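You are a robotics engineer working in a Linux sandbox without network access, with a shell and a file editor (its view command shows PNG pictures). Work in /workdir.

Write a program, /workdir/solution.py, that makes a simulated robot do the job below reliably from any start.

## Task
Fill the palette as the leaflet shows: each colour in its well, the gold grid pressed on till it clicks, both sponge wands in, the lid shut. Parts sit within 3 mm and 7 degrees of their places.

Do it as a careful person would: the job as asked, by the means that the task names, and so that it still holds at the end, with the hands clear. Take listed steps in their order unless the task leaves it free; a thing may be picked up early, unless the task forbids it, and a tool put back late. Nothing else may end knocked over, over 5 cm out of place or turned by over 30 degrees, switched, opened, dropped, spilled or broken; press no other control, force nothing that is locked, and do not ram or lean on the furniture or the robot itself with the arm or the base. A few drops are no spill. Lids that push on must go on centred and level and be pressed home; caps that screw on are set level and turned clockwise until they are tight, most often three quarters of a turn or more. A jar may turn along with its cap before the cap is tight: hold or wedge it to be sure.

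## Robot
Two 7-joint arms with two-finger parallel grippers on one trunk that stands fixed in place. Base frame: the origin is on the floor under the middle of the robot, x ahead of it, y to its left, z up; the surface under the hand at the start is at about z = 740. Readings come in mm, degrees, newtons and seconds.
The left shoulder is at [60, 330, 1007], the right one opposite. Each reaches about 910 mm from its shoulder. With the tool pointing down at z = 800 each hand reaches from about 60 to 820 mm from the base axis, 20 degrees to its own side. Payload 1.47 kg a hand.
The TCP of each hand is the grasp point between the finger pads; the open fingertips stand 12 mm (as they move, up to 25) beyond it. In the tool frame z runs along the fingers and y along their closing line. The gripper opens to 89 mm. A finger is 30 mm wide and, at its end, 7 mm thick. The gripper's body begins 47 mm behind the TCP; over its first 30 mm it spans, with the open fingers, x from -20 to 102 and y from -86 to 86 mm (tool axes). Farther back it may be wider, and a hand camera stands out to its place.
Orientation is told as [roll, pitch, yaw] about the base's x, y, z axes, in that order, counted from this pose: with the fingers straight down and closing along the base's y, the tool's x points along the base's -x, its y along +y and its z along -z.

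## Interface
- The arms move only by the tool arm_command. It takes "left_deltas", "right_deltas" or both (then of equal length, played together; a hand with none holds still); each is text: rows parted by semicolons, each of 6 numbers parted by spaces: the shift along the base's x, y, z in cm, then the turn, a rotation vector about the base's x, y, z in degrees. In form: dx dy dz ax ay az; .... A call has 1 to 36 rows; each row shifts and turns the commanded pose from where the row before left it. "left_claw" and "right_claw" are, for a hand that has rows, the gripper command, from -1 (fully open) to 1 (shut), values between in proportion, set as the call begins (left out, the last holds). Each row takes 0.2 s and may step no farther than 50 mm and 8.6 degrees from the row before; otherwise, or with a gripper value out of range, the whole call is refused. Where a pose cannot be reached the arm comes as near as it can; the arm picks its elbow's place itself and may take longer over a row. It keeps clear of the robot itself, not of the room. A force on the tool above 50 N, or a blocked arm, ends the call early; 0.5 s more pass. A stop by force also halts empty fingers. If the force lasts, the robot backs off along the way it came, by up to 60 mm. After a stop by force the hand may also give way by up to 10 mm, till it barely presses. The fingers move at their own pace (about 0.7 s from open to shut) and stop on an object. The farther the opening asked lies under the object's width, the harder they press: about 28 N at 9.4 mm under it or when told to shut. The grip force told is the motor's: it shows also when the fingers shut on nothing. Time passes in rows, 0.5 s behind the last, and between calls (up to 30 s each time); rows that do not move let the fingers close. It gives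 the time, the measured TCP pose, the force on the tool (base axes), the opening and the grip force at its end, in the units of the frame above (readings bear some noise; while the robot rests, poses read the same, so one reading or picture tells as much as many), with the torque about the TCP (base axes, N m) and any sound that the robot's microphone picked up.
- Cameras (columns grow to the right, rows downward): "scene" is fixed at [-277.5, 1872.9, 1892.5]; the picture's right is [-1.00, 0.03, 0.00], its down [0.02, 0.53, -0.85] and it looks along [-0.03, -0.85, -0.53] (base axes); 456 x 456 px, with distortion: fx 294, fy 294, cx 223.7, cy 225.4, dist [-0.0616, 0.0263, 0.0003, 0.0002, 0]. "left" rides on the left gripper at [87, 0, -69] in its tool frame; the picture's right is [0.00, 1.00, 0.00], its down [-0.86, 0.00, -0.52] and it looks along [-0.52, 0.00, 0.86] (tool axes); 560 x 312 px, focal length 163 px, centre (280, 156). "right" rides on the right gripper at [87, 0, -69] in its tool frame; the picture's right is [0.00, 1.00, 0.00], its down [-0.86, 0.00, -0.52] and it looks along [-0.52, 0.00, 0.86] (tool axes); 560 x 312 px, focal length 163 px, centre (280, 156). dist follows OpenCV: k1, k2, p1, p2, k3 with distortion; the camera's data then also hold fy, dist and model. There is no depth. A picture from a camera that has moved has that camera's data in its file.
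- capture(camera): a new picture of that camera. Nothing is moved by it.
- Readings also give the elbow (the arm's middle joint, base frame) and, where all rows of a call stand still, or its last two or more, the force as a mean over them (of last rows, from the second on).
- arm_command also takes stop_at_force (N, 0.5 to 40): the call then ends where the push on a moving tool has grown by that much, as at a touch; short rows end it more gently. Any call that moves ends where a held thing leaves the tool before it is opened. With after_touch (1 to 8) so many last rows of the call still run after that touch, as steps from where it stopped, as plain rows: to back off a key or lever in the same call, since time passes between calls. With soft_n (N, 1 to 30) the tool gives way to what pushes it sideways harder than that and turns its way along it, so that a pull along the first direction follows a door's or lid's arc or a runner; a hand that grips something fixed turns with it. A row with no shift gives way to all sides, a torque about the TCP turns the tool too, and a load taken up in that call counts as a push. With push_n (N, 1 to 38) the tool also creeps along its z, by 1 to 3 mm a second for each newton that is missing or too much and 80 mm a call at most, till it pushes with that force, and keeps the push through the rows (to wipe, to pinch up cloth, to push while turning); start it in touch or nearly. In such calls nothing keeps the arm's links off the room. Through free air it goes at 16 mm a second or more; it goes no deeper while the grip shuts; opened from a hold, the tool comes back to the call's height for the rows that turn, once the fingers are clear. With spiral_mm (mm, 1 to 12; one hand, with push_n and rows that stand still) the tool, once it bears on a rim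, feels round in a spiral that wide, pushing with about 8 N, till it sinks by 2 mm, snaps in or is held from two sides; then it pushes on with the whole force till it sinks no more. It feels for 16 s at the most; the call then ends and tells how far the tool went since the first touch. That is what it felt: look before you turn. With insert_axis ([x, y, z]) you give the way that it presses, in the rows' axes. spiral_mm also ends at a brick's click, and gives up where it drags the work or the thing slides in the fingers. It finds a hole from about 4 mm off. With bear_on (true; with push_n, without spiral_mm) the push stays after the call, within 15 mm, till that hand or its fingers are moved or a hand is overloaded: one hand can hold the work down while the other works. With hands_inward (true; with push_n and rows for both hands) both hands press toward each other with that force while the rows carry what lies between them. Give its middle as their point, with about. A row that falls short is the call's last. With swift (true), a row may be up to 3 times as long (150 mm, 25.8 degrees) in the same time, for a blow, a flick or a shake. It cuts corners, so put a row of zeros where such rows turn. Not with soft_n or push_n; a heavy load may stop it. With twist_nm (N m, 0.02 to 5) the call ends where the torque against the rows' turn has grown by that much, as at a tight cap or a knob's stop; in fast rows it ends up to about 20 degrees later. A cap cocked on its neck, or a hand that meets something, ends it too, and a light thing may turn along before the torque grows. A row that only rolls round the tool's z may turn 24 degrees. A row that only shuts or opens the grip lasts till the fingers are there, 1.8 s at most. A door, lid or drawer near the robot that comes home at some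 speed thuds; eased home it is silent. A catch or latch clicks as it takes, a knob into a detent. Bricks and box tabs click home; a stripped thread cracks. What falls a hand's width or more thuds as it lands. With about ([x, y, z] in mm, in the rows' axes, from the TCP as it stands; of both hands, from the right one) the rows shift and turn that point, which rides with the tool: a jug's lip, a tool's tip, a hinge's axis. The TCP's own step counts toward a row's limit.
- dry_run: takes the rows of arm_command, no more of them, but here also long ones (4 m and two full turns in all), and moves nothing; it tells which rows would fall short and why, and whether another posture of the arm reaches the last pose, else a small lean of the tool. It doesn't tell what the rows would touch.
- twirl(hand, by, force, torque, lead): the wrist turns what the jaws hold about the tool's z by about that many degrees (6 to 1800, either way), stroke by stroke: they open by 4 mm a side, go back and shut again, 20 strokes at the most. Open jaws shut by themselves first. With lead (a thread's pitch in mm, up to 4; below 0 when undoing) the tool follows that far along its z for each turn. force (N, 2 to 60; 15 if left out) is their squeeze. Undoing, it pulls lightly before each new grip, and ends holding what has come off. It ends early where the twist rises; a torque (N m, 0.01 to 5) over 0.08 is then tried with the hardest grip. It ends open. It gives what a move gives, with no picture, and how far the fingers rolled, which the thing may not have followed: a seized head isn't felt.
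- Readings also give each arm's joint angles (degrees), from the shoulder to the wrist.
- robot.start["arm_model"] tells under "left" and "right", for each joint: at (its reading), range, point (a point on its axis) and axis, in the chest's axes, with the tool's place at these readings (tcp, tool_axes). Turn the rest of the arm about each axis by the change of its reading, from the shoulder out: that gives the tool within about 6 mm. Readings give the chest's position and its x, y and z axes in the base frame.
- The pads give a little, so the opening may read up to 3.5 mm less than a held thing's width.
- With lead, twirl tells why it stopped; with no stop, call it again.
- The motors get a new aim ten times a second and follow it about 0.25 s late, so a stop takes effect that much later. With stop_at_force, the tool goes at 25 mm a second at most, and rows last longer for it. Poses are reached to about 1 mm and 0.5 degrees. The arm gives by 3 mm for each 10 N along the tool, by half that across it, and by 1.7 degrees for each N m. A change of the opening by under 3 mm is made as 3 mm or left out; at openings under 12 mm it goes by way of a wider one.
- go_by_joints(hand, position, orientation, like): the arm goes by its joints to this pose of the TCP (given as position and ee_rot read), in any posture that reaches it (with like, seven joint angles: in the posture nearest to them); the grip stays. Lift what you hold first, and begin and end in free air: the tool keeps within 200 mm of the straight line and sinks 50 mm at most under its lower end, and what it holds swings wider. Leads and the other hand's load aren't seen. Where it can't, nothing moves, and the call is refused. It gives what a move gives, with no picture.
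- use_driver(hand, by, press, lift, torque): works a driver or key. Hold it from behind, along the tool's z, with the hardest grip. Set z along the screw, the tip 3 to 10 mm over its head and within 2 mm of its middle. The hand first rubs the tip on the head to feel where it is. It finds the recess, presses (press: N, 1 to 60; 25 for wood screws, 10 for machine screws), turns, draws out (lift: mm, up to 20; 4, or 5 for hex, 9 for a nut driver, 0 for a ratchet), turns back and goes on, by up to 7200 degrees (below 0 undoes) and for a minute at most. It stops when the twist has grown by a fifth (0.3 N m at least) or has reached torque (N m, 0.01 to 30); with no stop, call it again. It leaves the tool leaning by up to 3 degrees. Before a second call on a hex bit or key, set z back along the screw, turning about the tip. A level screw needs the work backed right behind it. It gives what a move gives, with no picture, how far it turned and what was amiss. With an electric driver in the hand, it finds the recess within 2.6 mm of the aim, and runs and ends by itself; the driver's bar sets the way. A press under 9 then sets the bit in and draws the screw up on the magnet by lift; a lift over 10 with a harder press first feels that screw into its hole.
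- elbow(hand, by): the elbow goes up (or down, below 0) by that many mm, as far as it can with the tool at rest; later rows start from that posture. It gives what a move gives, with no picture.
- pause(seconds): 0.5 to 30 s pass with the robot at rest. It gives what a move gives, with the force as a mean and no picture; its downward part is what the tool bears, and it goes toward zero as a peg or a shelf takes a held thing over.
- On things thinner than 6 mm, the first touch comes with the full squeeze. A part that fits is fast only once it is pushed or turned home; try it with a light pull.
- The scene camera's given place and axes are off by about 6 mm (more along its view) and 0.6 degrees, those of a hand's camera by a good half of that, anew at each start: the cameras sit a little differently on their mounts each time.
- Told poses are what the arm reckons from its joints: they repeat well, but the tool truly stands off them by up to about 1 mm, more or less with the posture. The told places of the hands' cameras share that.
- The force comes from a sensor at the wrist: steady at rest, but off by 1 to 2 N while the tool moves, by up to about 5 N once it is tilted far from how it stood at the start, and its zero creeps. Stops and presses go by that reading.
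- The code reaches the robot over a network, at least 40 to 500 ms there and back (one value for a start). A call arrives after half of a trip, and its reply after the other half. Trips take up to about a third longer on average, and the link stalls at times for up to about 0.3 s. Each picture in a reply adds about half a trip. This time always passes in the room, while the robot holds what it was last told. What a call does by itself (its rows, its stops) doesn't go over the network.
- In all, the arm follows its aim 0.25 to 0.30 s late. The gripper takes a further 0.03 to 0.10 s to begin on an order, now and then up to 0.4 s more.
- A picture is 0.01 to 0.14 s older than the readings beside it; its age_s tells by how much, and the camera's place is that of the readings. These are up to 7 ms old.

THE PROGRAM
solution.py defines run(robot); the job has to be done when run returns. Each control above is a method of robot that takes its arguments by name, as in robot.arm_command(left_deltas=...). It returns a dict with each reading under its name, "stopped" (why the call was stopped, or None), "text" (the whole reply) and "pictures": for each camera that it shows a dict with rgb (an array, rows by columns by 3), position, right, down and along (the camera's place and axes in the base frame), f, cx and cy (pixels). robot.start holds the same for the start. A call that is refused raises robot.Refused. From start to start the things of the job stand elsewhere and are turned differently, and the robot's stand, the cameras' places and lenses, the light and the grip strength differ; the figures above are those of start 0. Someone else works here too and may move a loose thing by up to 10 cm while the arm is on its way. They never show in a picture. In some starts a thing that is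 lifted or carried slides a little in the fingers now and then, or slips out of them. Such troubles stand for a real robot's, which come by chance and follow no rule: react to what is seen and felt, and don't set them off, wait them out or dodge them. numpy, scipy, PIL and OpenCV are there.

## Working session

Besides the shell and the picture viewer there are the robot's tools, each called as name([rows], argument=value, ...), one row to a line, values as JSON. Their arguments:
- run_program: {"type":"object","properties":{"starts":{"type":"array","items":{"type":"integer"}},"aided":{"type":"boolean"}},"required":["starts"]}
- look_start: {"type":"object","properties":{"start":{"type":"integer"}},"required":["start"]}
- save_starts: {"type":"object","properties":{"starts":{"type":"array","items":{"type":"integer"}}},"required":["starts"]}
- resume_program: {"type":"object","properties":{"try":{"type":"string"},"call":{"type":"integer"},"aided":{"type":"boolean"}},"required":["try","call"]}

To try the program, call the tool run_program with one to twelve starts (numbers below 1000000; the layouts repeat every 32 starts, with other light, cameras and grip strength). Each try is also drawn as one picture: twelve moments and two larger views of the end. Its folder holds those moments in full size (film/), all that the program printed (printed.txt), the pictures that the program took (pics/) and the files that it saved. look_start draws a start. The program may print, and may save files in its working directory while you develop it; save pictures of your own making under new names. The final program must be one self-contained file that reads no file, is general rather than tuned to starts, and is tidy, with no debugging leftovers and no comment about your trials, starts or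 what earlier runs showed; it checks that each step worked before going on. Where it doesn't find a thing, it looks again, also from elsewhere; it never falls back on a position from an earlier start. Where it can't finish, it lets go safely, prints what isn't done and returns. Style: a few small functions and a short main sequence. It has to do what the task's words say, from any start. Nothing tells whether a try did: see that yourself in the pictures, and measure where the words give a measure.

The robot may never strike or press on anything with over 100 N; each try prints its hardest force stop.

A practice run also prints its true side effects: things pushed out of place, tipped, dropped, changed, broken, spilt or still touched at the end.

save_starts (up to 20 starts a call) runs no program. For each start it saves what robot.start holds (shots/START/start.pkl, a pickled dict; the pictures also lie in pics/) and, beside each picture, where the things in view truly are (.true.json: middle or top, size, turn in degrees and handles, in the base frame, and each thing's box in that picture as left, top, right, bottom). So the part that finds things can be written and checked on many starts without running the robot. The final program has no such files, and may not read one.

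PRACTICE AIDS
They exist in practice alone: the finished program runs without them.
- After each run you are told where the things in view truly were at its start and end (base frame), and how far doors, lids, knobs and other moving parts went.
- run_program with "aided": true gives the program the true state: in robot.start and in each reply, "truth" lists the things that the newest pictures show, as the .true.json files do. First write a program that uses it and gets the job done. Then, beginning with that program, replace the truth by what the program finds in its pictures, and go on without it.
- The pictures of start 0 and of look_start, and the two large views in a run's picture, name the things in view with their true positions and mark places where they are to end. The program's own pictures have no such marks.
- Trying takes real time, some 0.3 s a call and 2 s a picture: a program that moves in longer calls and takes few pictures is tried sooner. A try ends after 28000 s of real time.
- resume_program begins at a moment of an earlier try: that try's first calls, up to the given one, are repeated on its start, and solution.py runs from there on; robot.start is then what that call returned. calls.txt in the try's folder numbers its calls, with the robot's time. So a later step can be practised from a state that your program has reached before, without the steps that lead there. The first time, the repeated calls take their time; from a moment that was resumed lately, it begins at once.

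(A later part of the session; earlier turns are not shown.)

```bash
cd /workdir && cat src/p1_base.py src/p2_find.py
```

```text
"""Fills an eye shadow palette: nine colour pans, the gold grid, two sponge wands, then the lid.

Lengths are in mm and angles in degrees. A pose of a hand is (x, y, z, yaw, lean about x,
lean about y); a place of a thing is (x, y, z of its top, yaw).
"""
import itertools
from typing import NamedTuple

import cv2
import numpy as np
from scipy.ndimage import gaussian_filter1d
from scipy.optimize import least_squares
from scipy.spatial.transform import Rotation

DOWN = np.diag([-1.0, 1.0, -1.0])
SHOULDERS = {"left": np.array([60.0, 330.0, 1007.0]), "right": np.array([60.0, -330.0, 1007.0])}
TABLE = 740.0
CASE_TOP = TABLE + 12
PAN_HEIGHT = 8.0
PITCH = 38.0
HINGE = np.array([65.5, 0.0, 10.0])
LID_LENGTH = 165.0
LID_OPEN, LID_UPRIGHT = 112.0, 81.0


class Trouble(Exception):
    """A step went wrong; the message says what."""


def turn(*vector):
    return Rotation.from_rotvec(vector, degrees=True).as_matrix()


def dot(first, second):
    return (first * second).sum(-1, keepdims=True)


def unit(vectors):
    return vectors / np.linalg.norm(vectors, axis=-1, keepdims=True)


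def wrap(angle, period=360.0):
    return (angle + period / 2) % period - period / 2


def at(place, x=0.0, y=0.0, z=0.0):
    """The point that lies at x, y, z in the axes of a place."""
    return place[:3] + turn(0, 0, place[3]) @ (x, y, z)


def make_pose(point, yaw, lean=(0.0, 0.0)):
    return np.array([*point[:3], yaw, *lean[:2]], float)


def axes_of(pose):
    """The tool's axes at one pose or at many."""
    angles = np.reshape(pose, (-1, 6))[:, [4, 5, 3]]
    lean, yaw = (Rotation.from_rotvec(angles * part, degrees=True) for part in ((1, 1, 0), (0, 0, 1)))
    return ((lean * yaw).as_matrix() @ DOWN).reshape(*np.shape(pose)[:-1], 3, 3)


def tip_of(opening):
    """How far the fingertips stand beyond the TCP."""
    return np.interp(opening, (0, 8, 28, 36, 45, 60, 89), (24.7, 25.2, 25.4, 24.8, 24.0, 21.4, 12.9))


def hand_blocks(opening):
    """The hand as blocks (x from, to, y from, to, z from, to) in the tool's axes."""
    half, tip = opening / 2, tip_of(opening)
    finger = [(-15, 15, half, half + width, tip - back, tip - front)
              for width, front, back in ((8, 0, 12), (12, 12, 38), (19, 38, 54), (32, 54, 62), (46, 62, 105))]
    mirrored = [(a, b, -d, -c, e, f) for a, b, c, d, e, f in finger]
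    body = [(-25, 25, -53, 53, -85, -47), (-37, 37, -53, 53, -135, -85), (-55, -35, -17, 17, -120, -80),
            (20, 108, -17, 17, -100, -64), (-41, 41, -24, 24, -290, -135), (-24, 24, -41, 41, -290, -135)]
    return np.array(finger + mirrored + body, float)


class View:
    """A picture of a hand's camera, with the geometry to measure in it."""

    def __init__(self, picture, tcp, tool, opening, mount=np.zeros(6)):
        self.rgb = np.asarray(picture["rgb"], np.float32)
        self.told = np.array(picture["position"], float)
        self.told_axes = np.array([picture["right"], picture["down"], picture["along"]], float).T
        self.focal, self.middle = picture["f"], np.array([picture["cx"], picture["cy"]]) - 0.5
        self.tcp, self.tool, self.opening = tcp, tool, opening
        self.set_mount(mount)
        self.free = self.beside_hand()
        self.tone = np.log((self.rgb + 8) / (self.bench_colour() + 8))

    def set_mount(self, mount):
        """Corrects the camera's told place by a shift and a turn in its own axes."""
        self.eye = self.told + self.told_axes @ mount[:3]
        self.axes = self.told_axes @ turn(*mount[3:])

    def project(self, points):
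        local = (points - self.eye) @ self.axes
        return self.middle + self.focal * local[..., :2] / np.maximum(local[..., 2:], 1e-3)

    def lift(self, pixels, height):
        """Where the rays through pixels meet a level plane."""
        flat = (np.asarray(pixels, float) - self.middle) / self.focal
        rays = np.concatenate([flat, np.ones_like(flat[..., :1])], -1) @ self.axes.T
        return self.eye + rays * (height - self.eye[2]) / np.minimum(rays[..., 2:], -1e-3)

    def beside_hand(self):
        """1 in the pixels that the hand does not hide, else 0."""
        free = np.ones(self.rgb.shape[:2], np.uint8)
        for block in hand_blocks(self.opening)[:11]:
            corners = np.array(list(itertools.product(*block.reshape(3, 2))))
            pixels = self.project(self.tcp + corners @ self.tool.T)
            cv2.fillConvexPoly(free, cv2.convexHull(pixels.round().astype(np.int32)), 0)
        return free

    def bench_colour(self):
        """The colour of the bare bench: the commonest tint among the lighter pixels that show it."""
        pixels = np.stack(np.mgrid[:self.rgb.shape[0]:3, :self.rgb.shape[1]:3][::-1], -1)
        spots = self.lift(pixels, TABLE)
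        near = (self.free[::3, ::3] > 0) & (np.linalg.norm(spots - self.eye, axis=-1) < 2.2 * (self.eye[2] - TABLE) + 60)
        colours = self.rgb[::3, ::3][near]
        colours = colours[colours.sum(1) > 0.6 * np.percentile(colours.sum(1), 80)]
        logs = np.log(colours + 8)
        tints = logs - logs.mean(1, keepdims=True)
        apart = np.linalg.norm(tints - np.median(tints, 0), axis=1)
        return np.median(colours[apart <= np.median(apart)], 0)

    def sample(self, points):
        """The tones (log colour against the bench's) at a mesh of points, and which are in sight."""
        pixels = self.project(points).astype(np.float32)
        tones = cv2.remap(self.tone, pixels, None, cv2.INTER_LINEAR)
        seen = cv2.remap(self.free, pixels, None, cv2.INTER_NEAREST) > 0
        return tones, seen & ((points - self.eye) @ self.axes[:, 2] > 5)


def mesh(place, half_x, half_y, step):
    """Level points round a place, x along the rows' count and y along the columns'."""
    x, y = np.meshgrid(np.arange(-half_x, half_x + step / 2, step), np.arange(-half_y, half_y + step / 2, step),
                       indexing="ij")
    return place[:3] + np.stack([x, y, 0 * x], -1) @ turn(0, 0, place[3]).T
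def best_match(marks, points, pattern, yaws):
    """The place where a pattern (a function of x and y, above 0 inside) fits a map of marks best."""
    step = np.linalg.norm(points[1, 0] - points[0, 0])
    best = (-np.inf, None)
    for yaw in yaws:
        local = mesh(np.array([0, 0, 0, -yaw]), 132, 132, step)
        kernel = pattern(local[..., 0], local[..., 1]).astype(np.float32)
        fit = cv2.filter2D(marks.astype(np.float32), -1, kernel / np.abs(kernel).sum(), borderType=cv2.BORDER_CONSTANT)
        if fit.max() > best[0]:
            best = (fit.max(), np.array([*points[np.unravel_index(fit.argmax(), fit.shape)], yaw]))
    return best


def case_pattern(x, y):
    outside = np.maximum(np.abs(x + 16.5) - 77.5, np.abs(y) - 61)
    return (outside < 0) - 1.0 * ((outside > 6) & (outside < 34))


def spot_case(views):
    """Roughly where the black case's middle well is, or None."""
    points = mesh(np.array([540, 0, CASE_TOP, 0]), 360, 480, 3)
    dark, count = 0, 1e-6
    for view in views:
        tones, seen = view.sample(points)
        dark, count = dark + seen * np.where(tones.mean(-1) < -0.65, 1, -1), count + seen
    fit, place = best_match(dark / count, points, case_pattern, range(-20, 21, 4))
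    return place if fit > 0.6 else None


COLOURS = {"cream": (0.22, 0.16, 0.01), "yellow": (0.30, 0.12, -1.03), "orange": (0.25, -0.39, -1.03),
           "pink": (0.30, -0.16, -0.01), "red": (0.03, -1.10, -0.98), "brown": (-0.48, -0.83, -1.00),
           "green": (-0.78, -0.19, -0.69), "blue": (-0.95, -0.58, 0.03), "purple": (-0.35, -0.80, -0.14)}


def unlikeness(tones, shade):
    """How far tones are from a shade, seen directly or through the clear lid. Brightness counts little."""
    weights = np.float32(np.eye(3) - 0.28)
    veiled = [np.log((1 - veil) * np.exp(shade) + veil * np.array([0.84, 0.77, 0.76])) for veil in (0, 0.36, 0.52)]
    return np.min([np.linalg.norm((tones - np.float32(tone)) @ weights, axis=-1) for tone in veiled], 0)


def name_of(tone):
    """The pan colour that a tone is, or None."""
    misses = {name: unlikeness(tone, shade) for name, shade in {**COLOURS, None: (0, 0, 0)}.items()}
    name = min(misses, key=misses.get)
    return name if misses[name] < 0.15 else None


def in_local(place, points):
    return (points[..., :3] - place[:3]) @ turn(0, 0, place[3])


def on_bench(case, point):
    """Whether a point is in the working space between the bench's edge, the wall, the bottles and the leaflet."""
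    x, y, _ = in_local(case, point)
    return -255 < x < 215 and -410 < y < 345


def fit_pan(view, guess, colour):
    """The place of a pan of this colour that covers the guessed point, or None."""
    points = mesh(np.array([*guess[:3], 0]), 32, 32, 0.5)
    tones, seen = view.sample(points)
    offsets = (points - guess[:3]) @ (1, 1j, 0)
    core, ring = seen & (np.abs(offsets) < 6), seen & (np.abs(np.abs(offsets) - 22) < 2)
    if not (core.any() and ring.any()):
        return None
    tints = np.exp(tones) - np.exp(tones).mean(-1, keepdims=True)
    inside, outside = np.median(tints[core], 0), np.median(tints[ring], 0)
    if np.linalg.norm(inside) < 1.2 * np.linalg.norm(outside):
        return None
    cover = (tints - outside) @ (inside - outside) / np.sum((inside - outside) ** 2)
    patches = cv2.connectedComponents(np.uint8(cv2.GaussianBlur(cover, (0, 0), 1) > 0.5))[1]
    patch = (patches == np.median(patches[core])) & (patches > 0)
    if not 500 < patch.sum() / 4 < 900 or seen[patch].mean() < 0.97:
        return None
    middle = offsets[patch].mean()
    if abs(middle) > 7 or name_of(np.median(tones[np.abs(offsets - middle) < 7], 0)) != colour:
        return None
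    spokes = offsets[patch] - middle
    oblong, square = (np.sum(spokes ** power) / np.sum(np.abs(spokes) ** power) for power in (2, 4))
    if abs(oblong) > 0.16 or abs(square) < 0.2:
        return None
    return np.array([guess[0] + middle.real, guess[1] + middle.imag, guess[2], np.angle(-square, deg=True) / 4])


def find_pans(view, case, colours=COLOURS, height=TABLE + PAN_HEIGHT):
    """The pans that a view shows whole, by colour."""
    smooth, found = cv2.GaussianBlur(view.tone, (0, 0), 0.8), {}
    bare = unlikeness(smooth, (0, 0, 0))
    for colour in colours:
        alike = view.free & (unlikeness(smooth, COLOURS[colour]) < np.minimum(bare, 0.16))
        _, _, sizes, middles = cv2.connectedComponentsWithStats(cv2.morphologyEx(alike, cv2.MORPH_OPEN, np.ones((3, 3))))
        for index in np.argsort(-sizes[1:, cv2.CC_STAT_AREA]) + 1:
            guess = view.lift(middles[index], height)
            if on_bench(case, guess) and np.linalg.norm(guess - view.eye) < 480:
                place = fit_pan(view, guess, colour)
                if place is not None:
                    found[colour] = place
                    break
    return found


def calibrate(views, sightings):
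    """Finds how the camera really sits on its hand, from pans that several of its views show."""
    names = sorted({colour for found in sightings for colour in found})
    pixels = [{colour: view.project(place[:3]) for colour, place in found.items()} for view, found in zip(views, sightings)]

    def misses(unknowns):
        spots = dict(zip(names, unknowns[6:].reshape(-1, 2)))
        result = [unknowns[:3] / 12, unknowns[3:6] / 1.5]
        for view, found in zip(views, pixels):
            view.set_mount(unknowns[:6])
            result += [view.project(np.array([*spots[colour], TABLE + PAN_HEIGHT])) - pixel for colour, pixel in found.items()]
        return np.concatenate(result)

    spots = [np.median([found[colour][:2] for found in sightings if colour in found], 0) for colour in names]
    mount = least_squares(misses, np.r_[np.zeros(6), np.ravel(spots)], loss="cauchy", f_scale=0.5).x[:6]
    for view in views:
        view.set_mount(mount)
    return mount


def edge_marks(x, y, z=0.0, sides="+x -x +y -y"):
    """Points along some sides of a level rectangle, each with its outward direction."""
    marks = []
    for side in sides.split():
        sign, spans = float(side[0] + "1"), (x, y) if side[1] == "x" else (y, x)
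        for run in np.arange(spans[1][0] + 4, spans[1][1] - 3.9, 3.0):
            mark = np.array([[spans[0][int(sign > 0)], run, z], [sign, 0, 0]])
            marks.append((mark if side[1] == "x" else mark[:, [1, 0, 2]]).ravel())
    return np.array(marks)


WELLS = [(x, y) for x in (PITCH, 0, -PITCH) for y in (PITCH, 0, -PITCH)]
CASE_EDGES = np.vstack([edge_marks((-56, 61), (-61.1, 61.1), 0, "+y -y"), edge_marks((-91, -61), (-61, 61), 8, "+y -y")]
                       + [edge_marks((-56, 60.9), span, 0, "+x") for span in ((-62, -44), (-33, 33), (44, 62))])
GRID_EDGES = np.vstack([edge_marks((-61, 61), (-61, 61))]
                       + [edge_marks((x - 15.2, x + 15.2), (y - 15.2, y + 15.2)) * (1, 1, 1, -1, -1, 1) for x, y in WELLS])
DARKNESS, GOLDNESS = np.full(3, -1 / 3), np.array([0.6, 0.4, -1.0])


def fit_edges(views, place, edges, quality, reach=5.0):
    """Refines a place by those of a thing's top edges that stand against what lies behind it.

    The quality weighs red, green and blue so that it is higher on the thing. Gives None if the edges don't fit.
    """
    for span in (reach, reach, 2.5):
        offsets = np.arange(-span, span + 0.1, 0.25)
        arms, normals = (edges[:, part] @ turn(0, 0, place[3]).T for part in (slice(0, 3), slice(3, 6)))
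        points = place[:3] + arms
        rates, shifts = [], []
        for view in views:
            tones, seen = view.sample(points[:, None] + normals[:, None] * offsets[:, None])
            fall = -gaussian_filter1d(np.exp(tones) @ quality, 2, axis=1, order=1, mode="nearest")
            peak = np.maximum(fall - 0.6 * fall.max(1, keepdims=True), 1e-9)
            shift = np.where(fall.max(1) > 0.006, peak @ offsets / peak.sum(1), np.inf)
            usable = seen.all(1) & (dot(normals, points - view.eye)[:, 0] > 0)
            rates += [np.c_[normals[:, :2], np.radians(np.cross(arms, normals)[:, 2])][usable]]
            shifts += [shift[usable]]
        rates, shifts = np.vstack(rates), np.clip(np.concatenate(shifts), -50, 50)
        change = np.zeros(3)
        for scale in (4, 2, 1, 0.6, 0.6):
            weights = 1 / (1 + ((shifts - rates @ change) / scale) ** 2)
            change = np.linalg.solve((rates.T * weights) @ rates + 0.01 * np.eye(3), (rates.T * weights) @ shifts)
        place = place + (change[0], change[1], 0, change[2])
    agreed = np.abs(shifts - rates @ change) < 1.2
    firm = np.linalg.eigvalsh(rates[agreed].T @ rates[agreed])[0] > 2.5
    return place if firm and agreed.mean() > 0.55 else None


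def grid_pattern(x, y):
    outside = np.maximum(np.abs(x), np.abs(y)) - 61
    hole = np.maximum(np.abs(wrap(x, PITCH)), np.abs(wrap(y, PITCH)))
    return (outside < 0) * ((hole > 15) - 1.0 * (hole < 10)) - 0.5 * ((outside > 8) & (outside < 16))


def find_grid(views, case, height=TABLE + 8):
    """The place of the gold grid, or None."""
    points = mesh(np.array([*at(case, -20, -30)[:2], height - 3, 0]), 270, 400, 2.5)
    gold, count = 0, 1e-6
    for view in views:
        tones, seen = view.sample(points)
        weight = seen / np.linalg.norm(points - view.eye, axis=-1) ** 4 * 1e10
        gold, count = gold + weight * np.where(tones @ GOLDNESS > 0.3, 1, -1), count + weight
    fit, place = best_match(gold / count, points, grid_pattern, range(0, 90, 4))
    if fit < 0.5:
        return None
    place[2] = height
    return fit_edges(sorted(views, key=lambda view: np.linalg.norm(view.eye - place[:3]))[:3], place, GRID_EDGES, GOLDNESS)


WAND_PINK = (0.06, -0.56, -0.30)


def pinkness(tones):
    """About 1 on a wand's handle and 0 on grey, white and gold things."""
    return np.clip(np.exp(tones) @ (1.0, -1.9, 0.9) / 0.65, 0, 1)


def fit_wand(view, guess):
    """The place of the wand whose handle passes the guessed point, with its axis as the place's z, or None."""
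    points = mesh(np.array([*guess[:3], 0]), 46, 46, 0.5)
    tones, seen = view.sample(points)
    offsets, pink = (points - guess[:3]) @ (1, 1j, 0), cv2.GaussianBlur(np.float32(pinkness(tones)), (0, 0), 1)
    best = np.where(np.abs(offsets) < 5, pink, 0)
    patches = cv2.connectedComponents(np.uint8(pink > 0.5 * best.max()))[1]
    patch = patches == patches.flat[best.argmax()]
    middle = offsets[patch].mean()
    heading = np.exp(0.5j * np.angle(np.sum((offsets[patch] - middle) ** 2)))
    spokes = (offsets[patch] - middle) / heading
    length, width = 12 ** 0.5 * spokes.real.std(), 12 ** 0.5 * spokes.imag.std()
    if best.max() < 0.3 or not (47 < length < 62 and width < 12) or seen[patch].mean() < 0.97:
        return None
    slant = (guess[:3] - view.eye) @ (1, 1j, 0) / heading / (view.eye[2] - guess[2])
    middle -= (2.5 * slant.real + 1j * slant.imag) * heading
    return np.array([guess[0] + middle.real, guess[1] + middle.imag, guess[2], np.angle(heading, deg=True)])


def find_wands(view, case, height=TABLE + 15):
    alike = view.free & (unlikeness(cv2.GaussianBlur(view.tone, (0, 0), 0.6), WAND_PINK) < 0.16)
    _, _, sizes, middles = cv2.connectedComponentsWithStats(alike)
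    found = []
    for guess in view.lift(middles[1:][sizes[1:, cv2.CC_STAT_AREA] > 12], height):
        place = fit_wand(view, guess) if on_bench(case, guess) and np.linalg.norm(guess - view.eye) < 420 else None
        if place is not None and all(np.linalg.norm(place[:2] - other[:2]) > 4 for other in found):
            found.append(place)
    return found


def find_leaflet(views, case):
    """The middle of the leaflet's foot, where the bench meets its white paper."""
    best = (0, None)
    for yaw in case[3] + np.arange(-8, 9, 2):
        points = mesh(np.array([*at(case, 230, 0, -12), yaw]), 50, 140, 2)
        rise = 0
        for view in views:
            tones, seen = view.sample(points)
            rise += np.clip(gaussian_filter1d(tones[..., 0], 1.5, axis=0, order=1), -0.05, 0.05) * (seen & seen[::-1])
        rise = rise.mean(1)
        if rise.max() > best[0]:
            best = (rise.max(), np.array([*points[rise.argmax(), 70], yaw]))
    return best[1]


def colour_ends(view, point, direction, half_width):
    """How far from a point, in a direction, the coloured face under it ends. None if it is not coloured."""
    runs, across = np.arange(-9, 9.1, 0.25), np.linspace(-half_width, half_width, 9)
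    tones, _ = view.sample(point + runs[:, None, None] * direction + across[:, None] * view.tool[:, 1])
    tints = (np.exp(tones) - np.exp(tones).mean(-1, keepdims=True)).mean(1)
    inside = tints[:12].mean(0)
    if np.linalg.norm(inside) < 0.03:
        return None
    fall = -gaussian_filter1d(tints @ inside, 2, order=1, mode="nearest")
    peak = np.maximum(fall - 0.6 * fall.max(), 1e-12)
    return peak @ runs / peak.sum()


def lid_edge(case, angle, y=0.0):
    return at(case, *HINGE + turn(0, angle, 0) @ (-LID_LENGTH, y, 0))


def lid_angle(view, case):
    """How far the lid stands open, by the gold tab in the middle of its edge. None if the tab is not in sight."""
    angles, across = np.arange(60, 125, 0.5), np.arange(-42, 43, 4)
    tones, seen = view.sample(np.array([[lid_edge(case, angle, y) for y in across] for angle in angles]))
    gold = np.clip(tones @ GOLDNESS, 0, 0.7)
    tab, rim = ((gold * seen)[:, part].sum(1) / (seen[:, part].sum(1) + 1) for part in (abs(across) < 20, abs(across) > 24))
    fit = gaussian_filter1d(tab - rim, 1.5)
    return angles[fit.argmax()] if fit.max() > 0.1 else None
```

```bash
cd /workdir && cat src/p3_move.py src/p4_parts.py
```

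```text
def posture(side, poses):
    """With the elbow up: how far the arm is stretched, and how far its last joint is from its end."""
    tool = axes_of(poses)
    fingers = tool[..., 2]
    wrist = poses[..., :3] - 247 * fingers - SHOULDERS[side]
    forearm = wrist
    for _ in range(3):
        offset = unit(forearm - fingers * dot(forearm, fingers))
        offset = offset * np.sign(dot(offset, wrist))
        line = wrist - 76 * offset
        span = np.linalg.norm(line, axis=-1, keepdims=True)
        bend = np.arccos(np.clip((span ** 2 + 351 ** 2 - 298 ** 2) / (702 * span), -1, 1)) + 0.22
        up = unit(np.array([0, 0, 1]) - line * line[..., 2:] / span ** 2)
        forearm = np.cos(bend) * line / span - np.sin(bend) * up
    roll = np.degrees(np.arctan2(dot(np.cross(tool[..., 0], offset), fingers), dot(tool[..., 0], offset)))[..., 0]
    guess = poses[..., 3] - middle_yaw(side, poses)
    return span[..., 0], 180 - np.abs(guess + wrap(roll - guess))


def within_reach(side, poses, least_slack=8.0):
    span, slack = posture(side, poses)
    return (span < 642) & (span > 190) & (slack > least_slack)


def middle_yaw(side, points):
    """The yaw at which the last joint is in the middle of its range."""
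    away = points[..., :2] - SHOULDERS[side][:2]
    return np.degrees(np.arctan2(away[..., 1], away[..., 0])) + (180 if side == "left" else -180)


def for_arm(side, pose):
    """The same pose, its yaw counted so that the last joint is inside its range."""
    middle = middle_yaw(side, pose)
    return make_pose(pose, middle + wrap(pose[3] - middle), pose[4:])


def between(start, goal, stride=40.0):
    """Poses from behind the start to the goal, each a short row from the last."""
    change = goal - start
    count = max(np.linalg.norm(change[:3]) / stride, (abs(change[3]) + np.linalg.norm(change[4:])) / 8, 1)
    return np.linspace(start, goal, int(np.ceil(count)) + 1)[1:]


def along(poses, stride=40.0):
    return np.concatenate([between(a, b, stride) for a, b in zip(poses, poses[1:])])


def block(place, x, y, z, axes=None):
    """A box as (middle, axes, half sizes), from its spans in the axes of a place."""
    axes = turn(0, 0, place[3]) @ (np.eye(3) if axes is None else axes)
    spans = np.array([x, y, z], float)
    return place[:3] + axes @ spans.mean(1), axes, np.ptp(spans, axis=1) / 2


def gaps(poses, parts, boxes):
    """The least gap at each pose between the hand's blocks and the boxes, by separating axes."""
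    poses = np.atleast_2d(poses)
    middles, frames, halves = (np.array(column) for column in zip(*boxes))
    tool = axes_of(poses)
    ours, theirs = np.broadcast_arrays(tool.swapaxes(1, 2)[:, None], frames.swapaxes(1, 2)[None])
    crossed = unit(np.cross(ours[:, :, :, None], theirs[:, :, None]).reshape(*ours.shape[:2], 9, 3) + 1e-9)
    lines = np.concatenate([ours, theirs, crossed], 2)
    in_tool = lines @ tool[:, None]
    spans = parts.reshape(-1, 3, 2)
    apart = in_tool @ spans.mean(2).T + lines @ (poses[:, None, :3] - middles)[..., None]
    widths = np.abs(in_tool) @ np.ptp(spans, axis=2).T / 2 + np.abs(lines @ frames) @ halves[..., None]
    return (np.abs(apart) - widths).max(2).min((1, 2))


class Arm:
    """The joints of an arm, to foresee where its elbow goes."""

    def __init__(self, start, side):
        model, chest = start["arm_model"][side], np.array(start["chest axes"]).T
        self.zero, self.ranges = np.array(model["at"]), np.array(model["range"])
        self.points = np.array([*model["point"], model["tcp"]]) @ chest.T + start["chest position"]
        self.lines = unit(np.array(model["axis"]) @ chest.T)
        self.tool = chest @ np.array(model["tool_axes"]).T
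        self.elbow_bound = -np.inf

    def forward(self, joints):
        """A point and the direction of each joint's axis, the TCP as the last point, and the tool's axes."""
        points, lines, tool = self.points.copy(), self.lines.copy(), self.tool
        swings = Rotation.from_rotvec(self.lines * (joints - self.zero)[:, None], degrees=True).as_matrix()
        for index in reversed(range(7)):
            points[index:] = points[index] + (points[index:] - points[index]) @ swings[index].T
            lines[index:], tool = lines[index:] @ swings[index].T, swings[index] @ tool
        return points, lines, tool

    def solve(self, joints, pose, third=None):
        """The joints at a pose nearby, reached with the least motion or with a given angle of the third."""
        goal = axes_of(pose)
        for _ in range(3 if third is None else 14):
            points, lines, tool = self.forward(joints)
            rates = np.vstack([np.cross(lines, points[7] - points[:7]).T, lines.T])
            miss = np.r_[pose[:3] - points[7], Rotation.from_matrix(goal @ tool.T).as_rotvec()]
            if third is not None:
                rates, miss = np.vstack([rates, np.eye(7)[2]]), np.r_[miss, np.clip(np.radians(third - joints[2]), -0.2, 0.2)]
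            joints = joints + np.degrees(np.clip(np.linalg.lstsq(rates, miss, rcond=None)[0], -0.5, 0.5))
        return joints

    def good_for(self, joints, poses):
        """Through how many of the poses the joints stay in their ranges and the elbow up and off the wall."""
        for count, pose in enumerate(poses):
            joints = self.solve(joints, pose)
            inside = np.all((joints > self.ranges[:, 0] + 3) & (joints < self.ranges[:, 1] - 3))
            if not inside or abs(joints[2]) > 50 or self.forward(joints)[0][3, 1] < self.elbow_bound:
                return count
        return len(poses)


class Hand:
    """One arm with its gripper and camera."""

    def __init__(self, robot, side):
        self.robot, self.side, self.reply = robot, side, robot.start
        self.arm = Arm(robot.start, side)
        self.mount = np.zeros(6)
        self.load = None
        self.sounds = ""
        self.aim = self.pose()

    def read(self, name):
        return np.array(self.reply[f"{self.side}_{name}"], float)

    def opening(self):
        return float(self.read("grip_width"))

    def tool(self):
        return Rotation.from_euler("xyz", self.read("ee_rot"), degrees=True).as_matrix() @ DOWN

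    def pose(self):
        """The measured pose, its yaw counted on through whole turns as the last joint tells."""
        point, tool = self.read("position"), self.tool()
        sideways = np.cross((0, 0, -1), tool[:, 2])
        lean = unit(sideways + 1e-12) * np.degrees(np.arcsin(np.linalg.norm(sideways)))
        level = turn(*-lean) @ tool
        guess = middle_yaw(self.side, point) + (1 if self.side == "left" else -1) * self.read("joint angles")[6]
        return make_pose(point, guess + wrap(np.degrees(np.arctan2(-level[0, 1], level[1, 1])) - guess), lean)

    def room(self, poses, boxes, opening=None):
        """The least gap at each pose between the boxes and the hand with its load."""
        room = gaps(poses, np.vstack([hand_blocks(self.opening()), hand_blocks(opening or self.opening())]), boxes)
        if self.load is None:
            return room
        part, grip = self.load
        twist, blocks = part.load(grip)
        return np.minimum(room, gaps(np.add(poses, (0, 0, 0, twist, 0, 0)), blocks, boxes))

    def rows(self, poses):
        poses = np.array([self.aim, *poses])
        axes = axes_of(poses)
        turns = Rotation.from_matrix(axes[1:] @ axes[:-1].swapaxes(1, 2)).as_rotvec(degrees=True)
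        rows = np.hstack([np.diff(poses[:, :3], axis=0) / 10, turns])
        return {f"{self.side}_deltas": "; ".join(" ".join(f"{value:.4f}" for value in row) for row in rows)}

    def play(self, poses, opening=None, **options):
        """One call of the arm. Tells whether it was stopped."""
        if opening is not None:
            options[f"{self.side}_claw"] = float(np.clip(1 - opening / 44.5, -1, 1))
        self.reply = self.robot.arm_command(**self.rows(poses), **options)
        self.sounds += str(self.reply.get("heard", ""))
        miss = self.pose() - poses[-1]
        arrived = not self.reply["stopped"] and np.abs(miss).max() < 2.5
        self.aim = poses[-1] + 0.25 * miss if arrived else self.pose()
        return bool(self.reply["stopped"])

    def follow(self, goals, opening=None, stride=40.0):
        """Goes through the goals in straight lines, and on again where the arm fell short."""
        poses = list(along([self.aim, *goals], stride))
        setbacks = 0
        while poses:
            part, poses = poses[:34], poses[34:]
            if self.play([*part, part[-1]], opening):
                raise Trouble(f"the {self.side} hand was {self.reply['stopped'].split(';')[0]}")
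            if np.abs(self.aim - part[-1]).max() > 2.5:
                setbacks += 1
                if setbacks > 3:
                    raise Trouble(f"the {self.side} hand fell short of a pose")
                nearest = np.argmin([np.linalg.norm(pose - self.aim) for pose in part])
                poses = [*between(self.aim, part[nearest], stride), *part[nearest + 1:], *poses]

    def settle(self, goal):
        """Goes to a pose nearby as exactly as the arm can."""
        self.follow([goal], stride=12.0)
        for _ in range(2):
            miss = goal - self.pose()
            if np.abs(miss[:4]).max() > 0.45:
                self.play([self.aim + miss] * 2)

    def touch(self, goal, force=3.0):
        """Creeps down toward the goal. Tells whether something was touched first; the hand then leans on it lightly."""
        touched = self.play(between(self.aim, goal, max(1.5, np.linalg.norm((goal - self.aim)[:3]) / 35)), stop_at_force=force)
        if touched:
            self.play([self.aim - (0, 0, 1.2, 0, 0, 0)])
        return touched

    def draw_back(self, distance):
        """Backs off along the fingers."""
        self.follow([self.aim - (*distance * self.tool()[:, 2], 0, 0, 0)], stride=12.0)

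    def grip(self, opening):
        self.play([self.aim] * 3, opening)
        return self.opening()

    def good_for(self, poses):
        return self.arm.good_for(self.read("joint angles"), poses)

    def swivel(self, poses):
        """Swings the elbow, with the tool at rest in free air, to suit the poses that come next."""
        postures = [self.arm.solve(self.read("joint angles"), self.aim, third) for third in (0, -12, 12, -25, 25, -40, 40)]
        joints = max(postures, key=lambda joints: self.arm.good_for(joints, [self.aim, *poses]))
        try:
            self.reply = self.robot.go_by_joints(hand=self.side, position=self.read("position").tolist(),
                                                 orientation=self.read("ee_rot").tolist(), like=joints.tolist())
        except self.robot.Refused:
            return
        self.aim = self.pose()

    def prepare(self, goals):
        poses = along([self.aim, *goals], 15.0)
        if self.good_for(poses) < len(poses):
            self.swivel(poses)

    def view_of(self, reply):
        return View(reply["pictures"][self.side], self.read("position"), self.tool(), self.opening(), self.mount)

    def look(self):
        return self.view_of(self.robot.capture(camera=self.side))
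HOVER, CLEARANCE = 34.0, 15.0


class Grip(NamedTuple):
    """A way to hold a part: where it sits in the tool's axes, the tool's yaw against the part's,
    the tool's lean about its closing line (tilt) and across it (roll), and how awkward all this is."""
    anchor: np.ndarray
    twist: float
    tilt: float = 0.0
    roll: float = 0.0
    cost: float = 0.0

    def pose(self, side, place, rise=0.0):
        """The hand's pose at the part's place, or drawn back from there till it is so much higher."""
        upright = turn(0, 0, place[3] + self.twist)
        pose = make_pose(place, place[3] + self.twist, upright @ (self.roll, self.tilt, 0))
        pose[:3] += upright @ (rise * np.tan(np.radians(self.tilt)), 0, rise) - axes_of(pose) @ self.anchor
        return for_arm(side, pose)


def at_fingertips(width, depth, tilt):
    """Where a point sits in the tool's axes when the fingertips' lowest edge is at a depth under it."""
    return np.array([-15 * np.sign(tilt), 0, tip_of(width)]) + turn(0, -tilt, 0) @ (4 * np.sign(tilt), 0, -depth)


class Part:
    """A loose part. Its place is None while it is held or lost.

    Its home is given in the case's axes, and so is the lowest level to which the fingertips may bring it there.
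    """

    def __init__(self, name, home, lowest=-2.0):
        self.name, self.home, self.lowest = name, home, lowest
        self.place, self.seated = None, False

    def goal(self, case):
        return np.array([*at(case, *self.home[:3]), case[3] + self.home[3]])

    def off_by(self, place, other):
        """How far apart two places of the part are, in mm and in degrees."""
        return np.linalg.norm(place[:2] - other[:2]), abs(wrap(place[3] - other[3], self.symmetry))

    def at_home(self, case):
        goal = self.goal(case)
        distance, angle = self.off_by(self.place, goal)
        return distance < 2.6 and angle < 5 and abs(self.place[2] - goal[2]) < 3

    def fills(self, opening):
        """Whether fingers that were told to squeeze have the part between them."""
        return (self.squeeze + self.width) / 2 < opening < self.width + 2.5

    def load(self, grip):
        """The held part as a block in the tool's axes, once these are turned by the yaw given with it."""
        corners = np.array(list(itertools.product(*self.spans))) @ turn(0, grip.tilt, 0) @ DOWN
        corners += turn(0, 0, self.twists[0]) @ grip.anchor
        return self.twists[0], np.stack([corners.min(0), corners.max(0)], 1).reshape(1, 6)


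class Pan(Part):
    spans, symmetry, twists, found_at = ((-14, 14), (-14, 14), (-8, 0)), 90, (0, 90, 180, 270), TABLE + PAN_HEIGHT
    approach, squeeze, width, release = 44.0, 20.0, 28.0, 32.0
    seat_twists, seat_play = (0,), 3.0

    def grips(self):
        return [Grip(at_fingertips(self.width, 6.0 if tilt else 5.8, tilt), twist + skew, tilt, 0, abs(tilt) + 0.8 * abs(skew))
                for tilt in (0, 15, -15, 25, -25, 35, -35, 45) for skew in (0, 14, -14, 27, -27) for twist in self.twists]

    def seen_in(self, view, case, height):
        return list(find_pans(view, case, [self.name.split()[0]], height).values())

    def seen_held(self, view, anchor):
        shift = colour_ends(view, view.tcp + view.tool @ (anchor + (13, 0, 0)), view.tool[:, 0], 8)
        return None if shift is None or abs(shift) > 2.8 else anchor + (shift - np.clip(shift / 2, -0.6, 0.6), 0, 0)


class Grid(Part):
    """Held by a crossing of its bars, with a finger in each of two openings that meet there."""
    spans, symmetry, twists, found_at = ((-61, 61), (-61, 61), (-8, 0)), 90, (45, 135, 225, 315), TABLE + 8
    approach, squeeze, width, release = 46.7, 32.0, 40.7, 46.7
    seat_twists, seat_play = twists, 2.0

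    def grips(self):
        return [Grip(at_fingertips(self.width, 5.3, 0) + (0, side, 0), twist) for side in (-26.9, 26.9) for twist in self.twists]

    def seen_in(self, view, case, height):
        place = find_grid([view], case, height)
        return [] if place is None else [place]

    def seen_held(self, view, anchor):
        guess = np.array([*view.tcp + view.tool @ anchor, 45 + np.degrees(np.arctan2(view.tool[1, 0], view.tool[0, 0]))])
        place = fit_edges([view], guess, GRID_EDGES, GOLDNESS)
        if place is None or max(self.off_by(place, guess)) > 2:
            return None
        return (place[:3] - view.tcp) @ view.tool


class Wand(Part):
    spans, symmetry, twists, found_at = ((-44, 44), (-4, 4), (-4, 4)), 180, (0, 180), TABLE + 15
    approach, squeeze, width, release = 28.0, 0.0, 5.8, 10.0
    seat_twists, seat_play = twists, 12.0

    def grips(self):
        leans = [(0, roll) for roll in (0, 12, -12, 24, -24, 34, -34)] + [(tilt, 0) for tilt in (20, -20, 35, -35)]
        return [Grip(at_fingertips(self.width, depth + 3 * bool(tilt), tilt), twist, tilt, roll, abs(tilt) + abs(roll) + cost)
                for tilt, roll in leans for depth, cost in ((3.8, 0), (2.2, 8)) for twist in self.twists]

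    def seen_in(self, view, case, height):
        return find_wands(view, case, height)

    def seen_held(self, view, anchor):
        shift = colour_ends(view, view.tcp + view.tool @ (anchor + (28, 0, -2.5)), view.tool[:, 0], 1.5)
        return None if shift is None or abs(shift) > 2.5 else anchor + (shift / 2, 0, 0)
```

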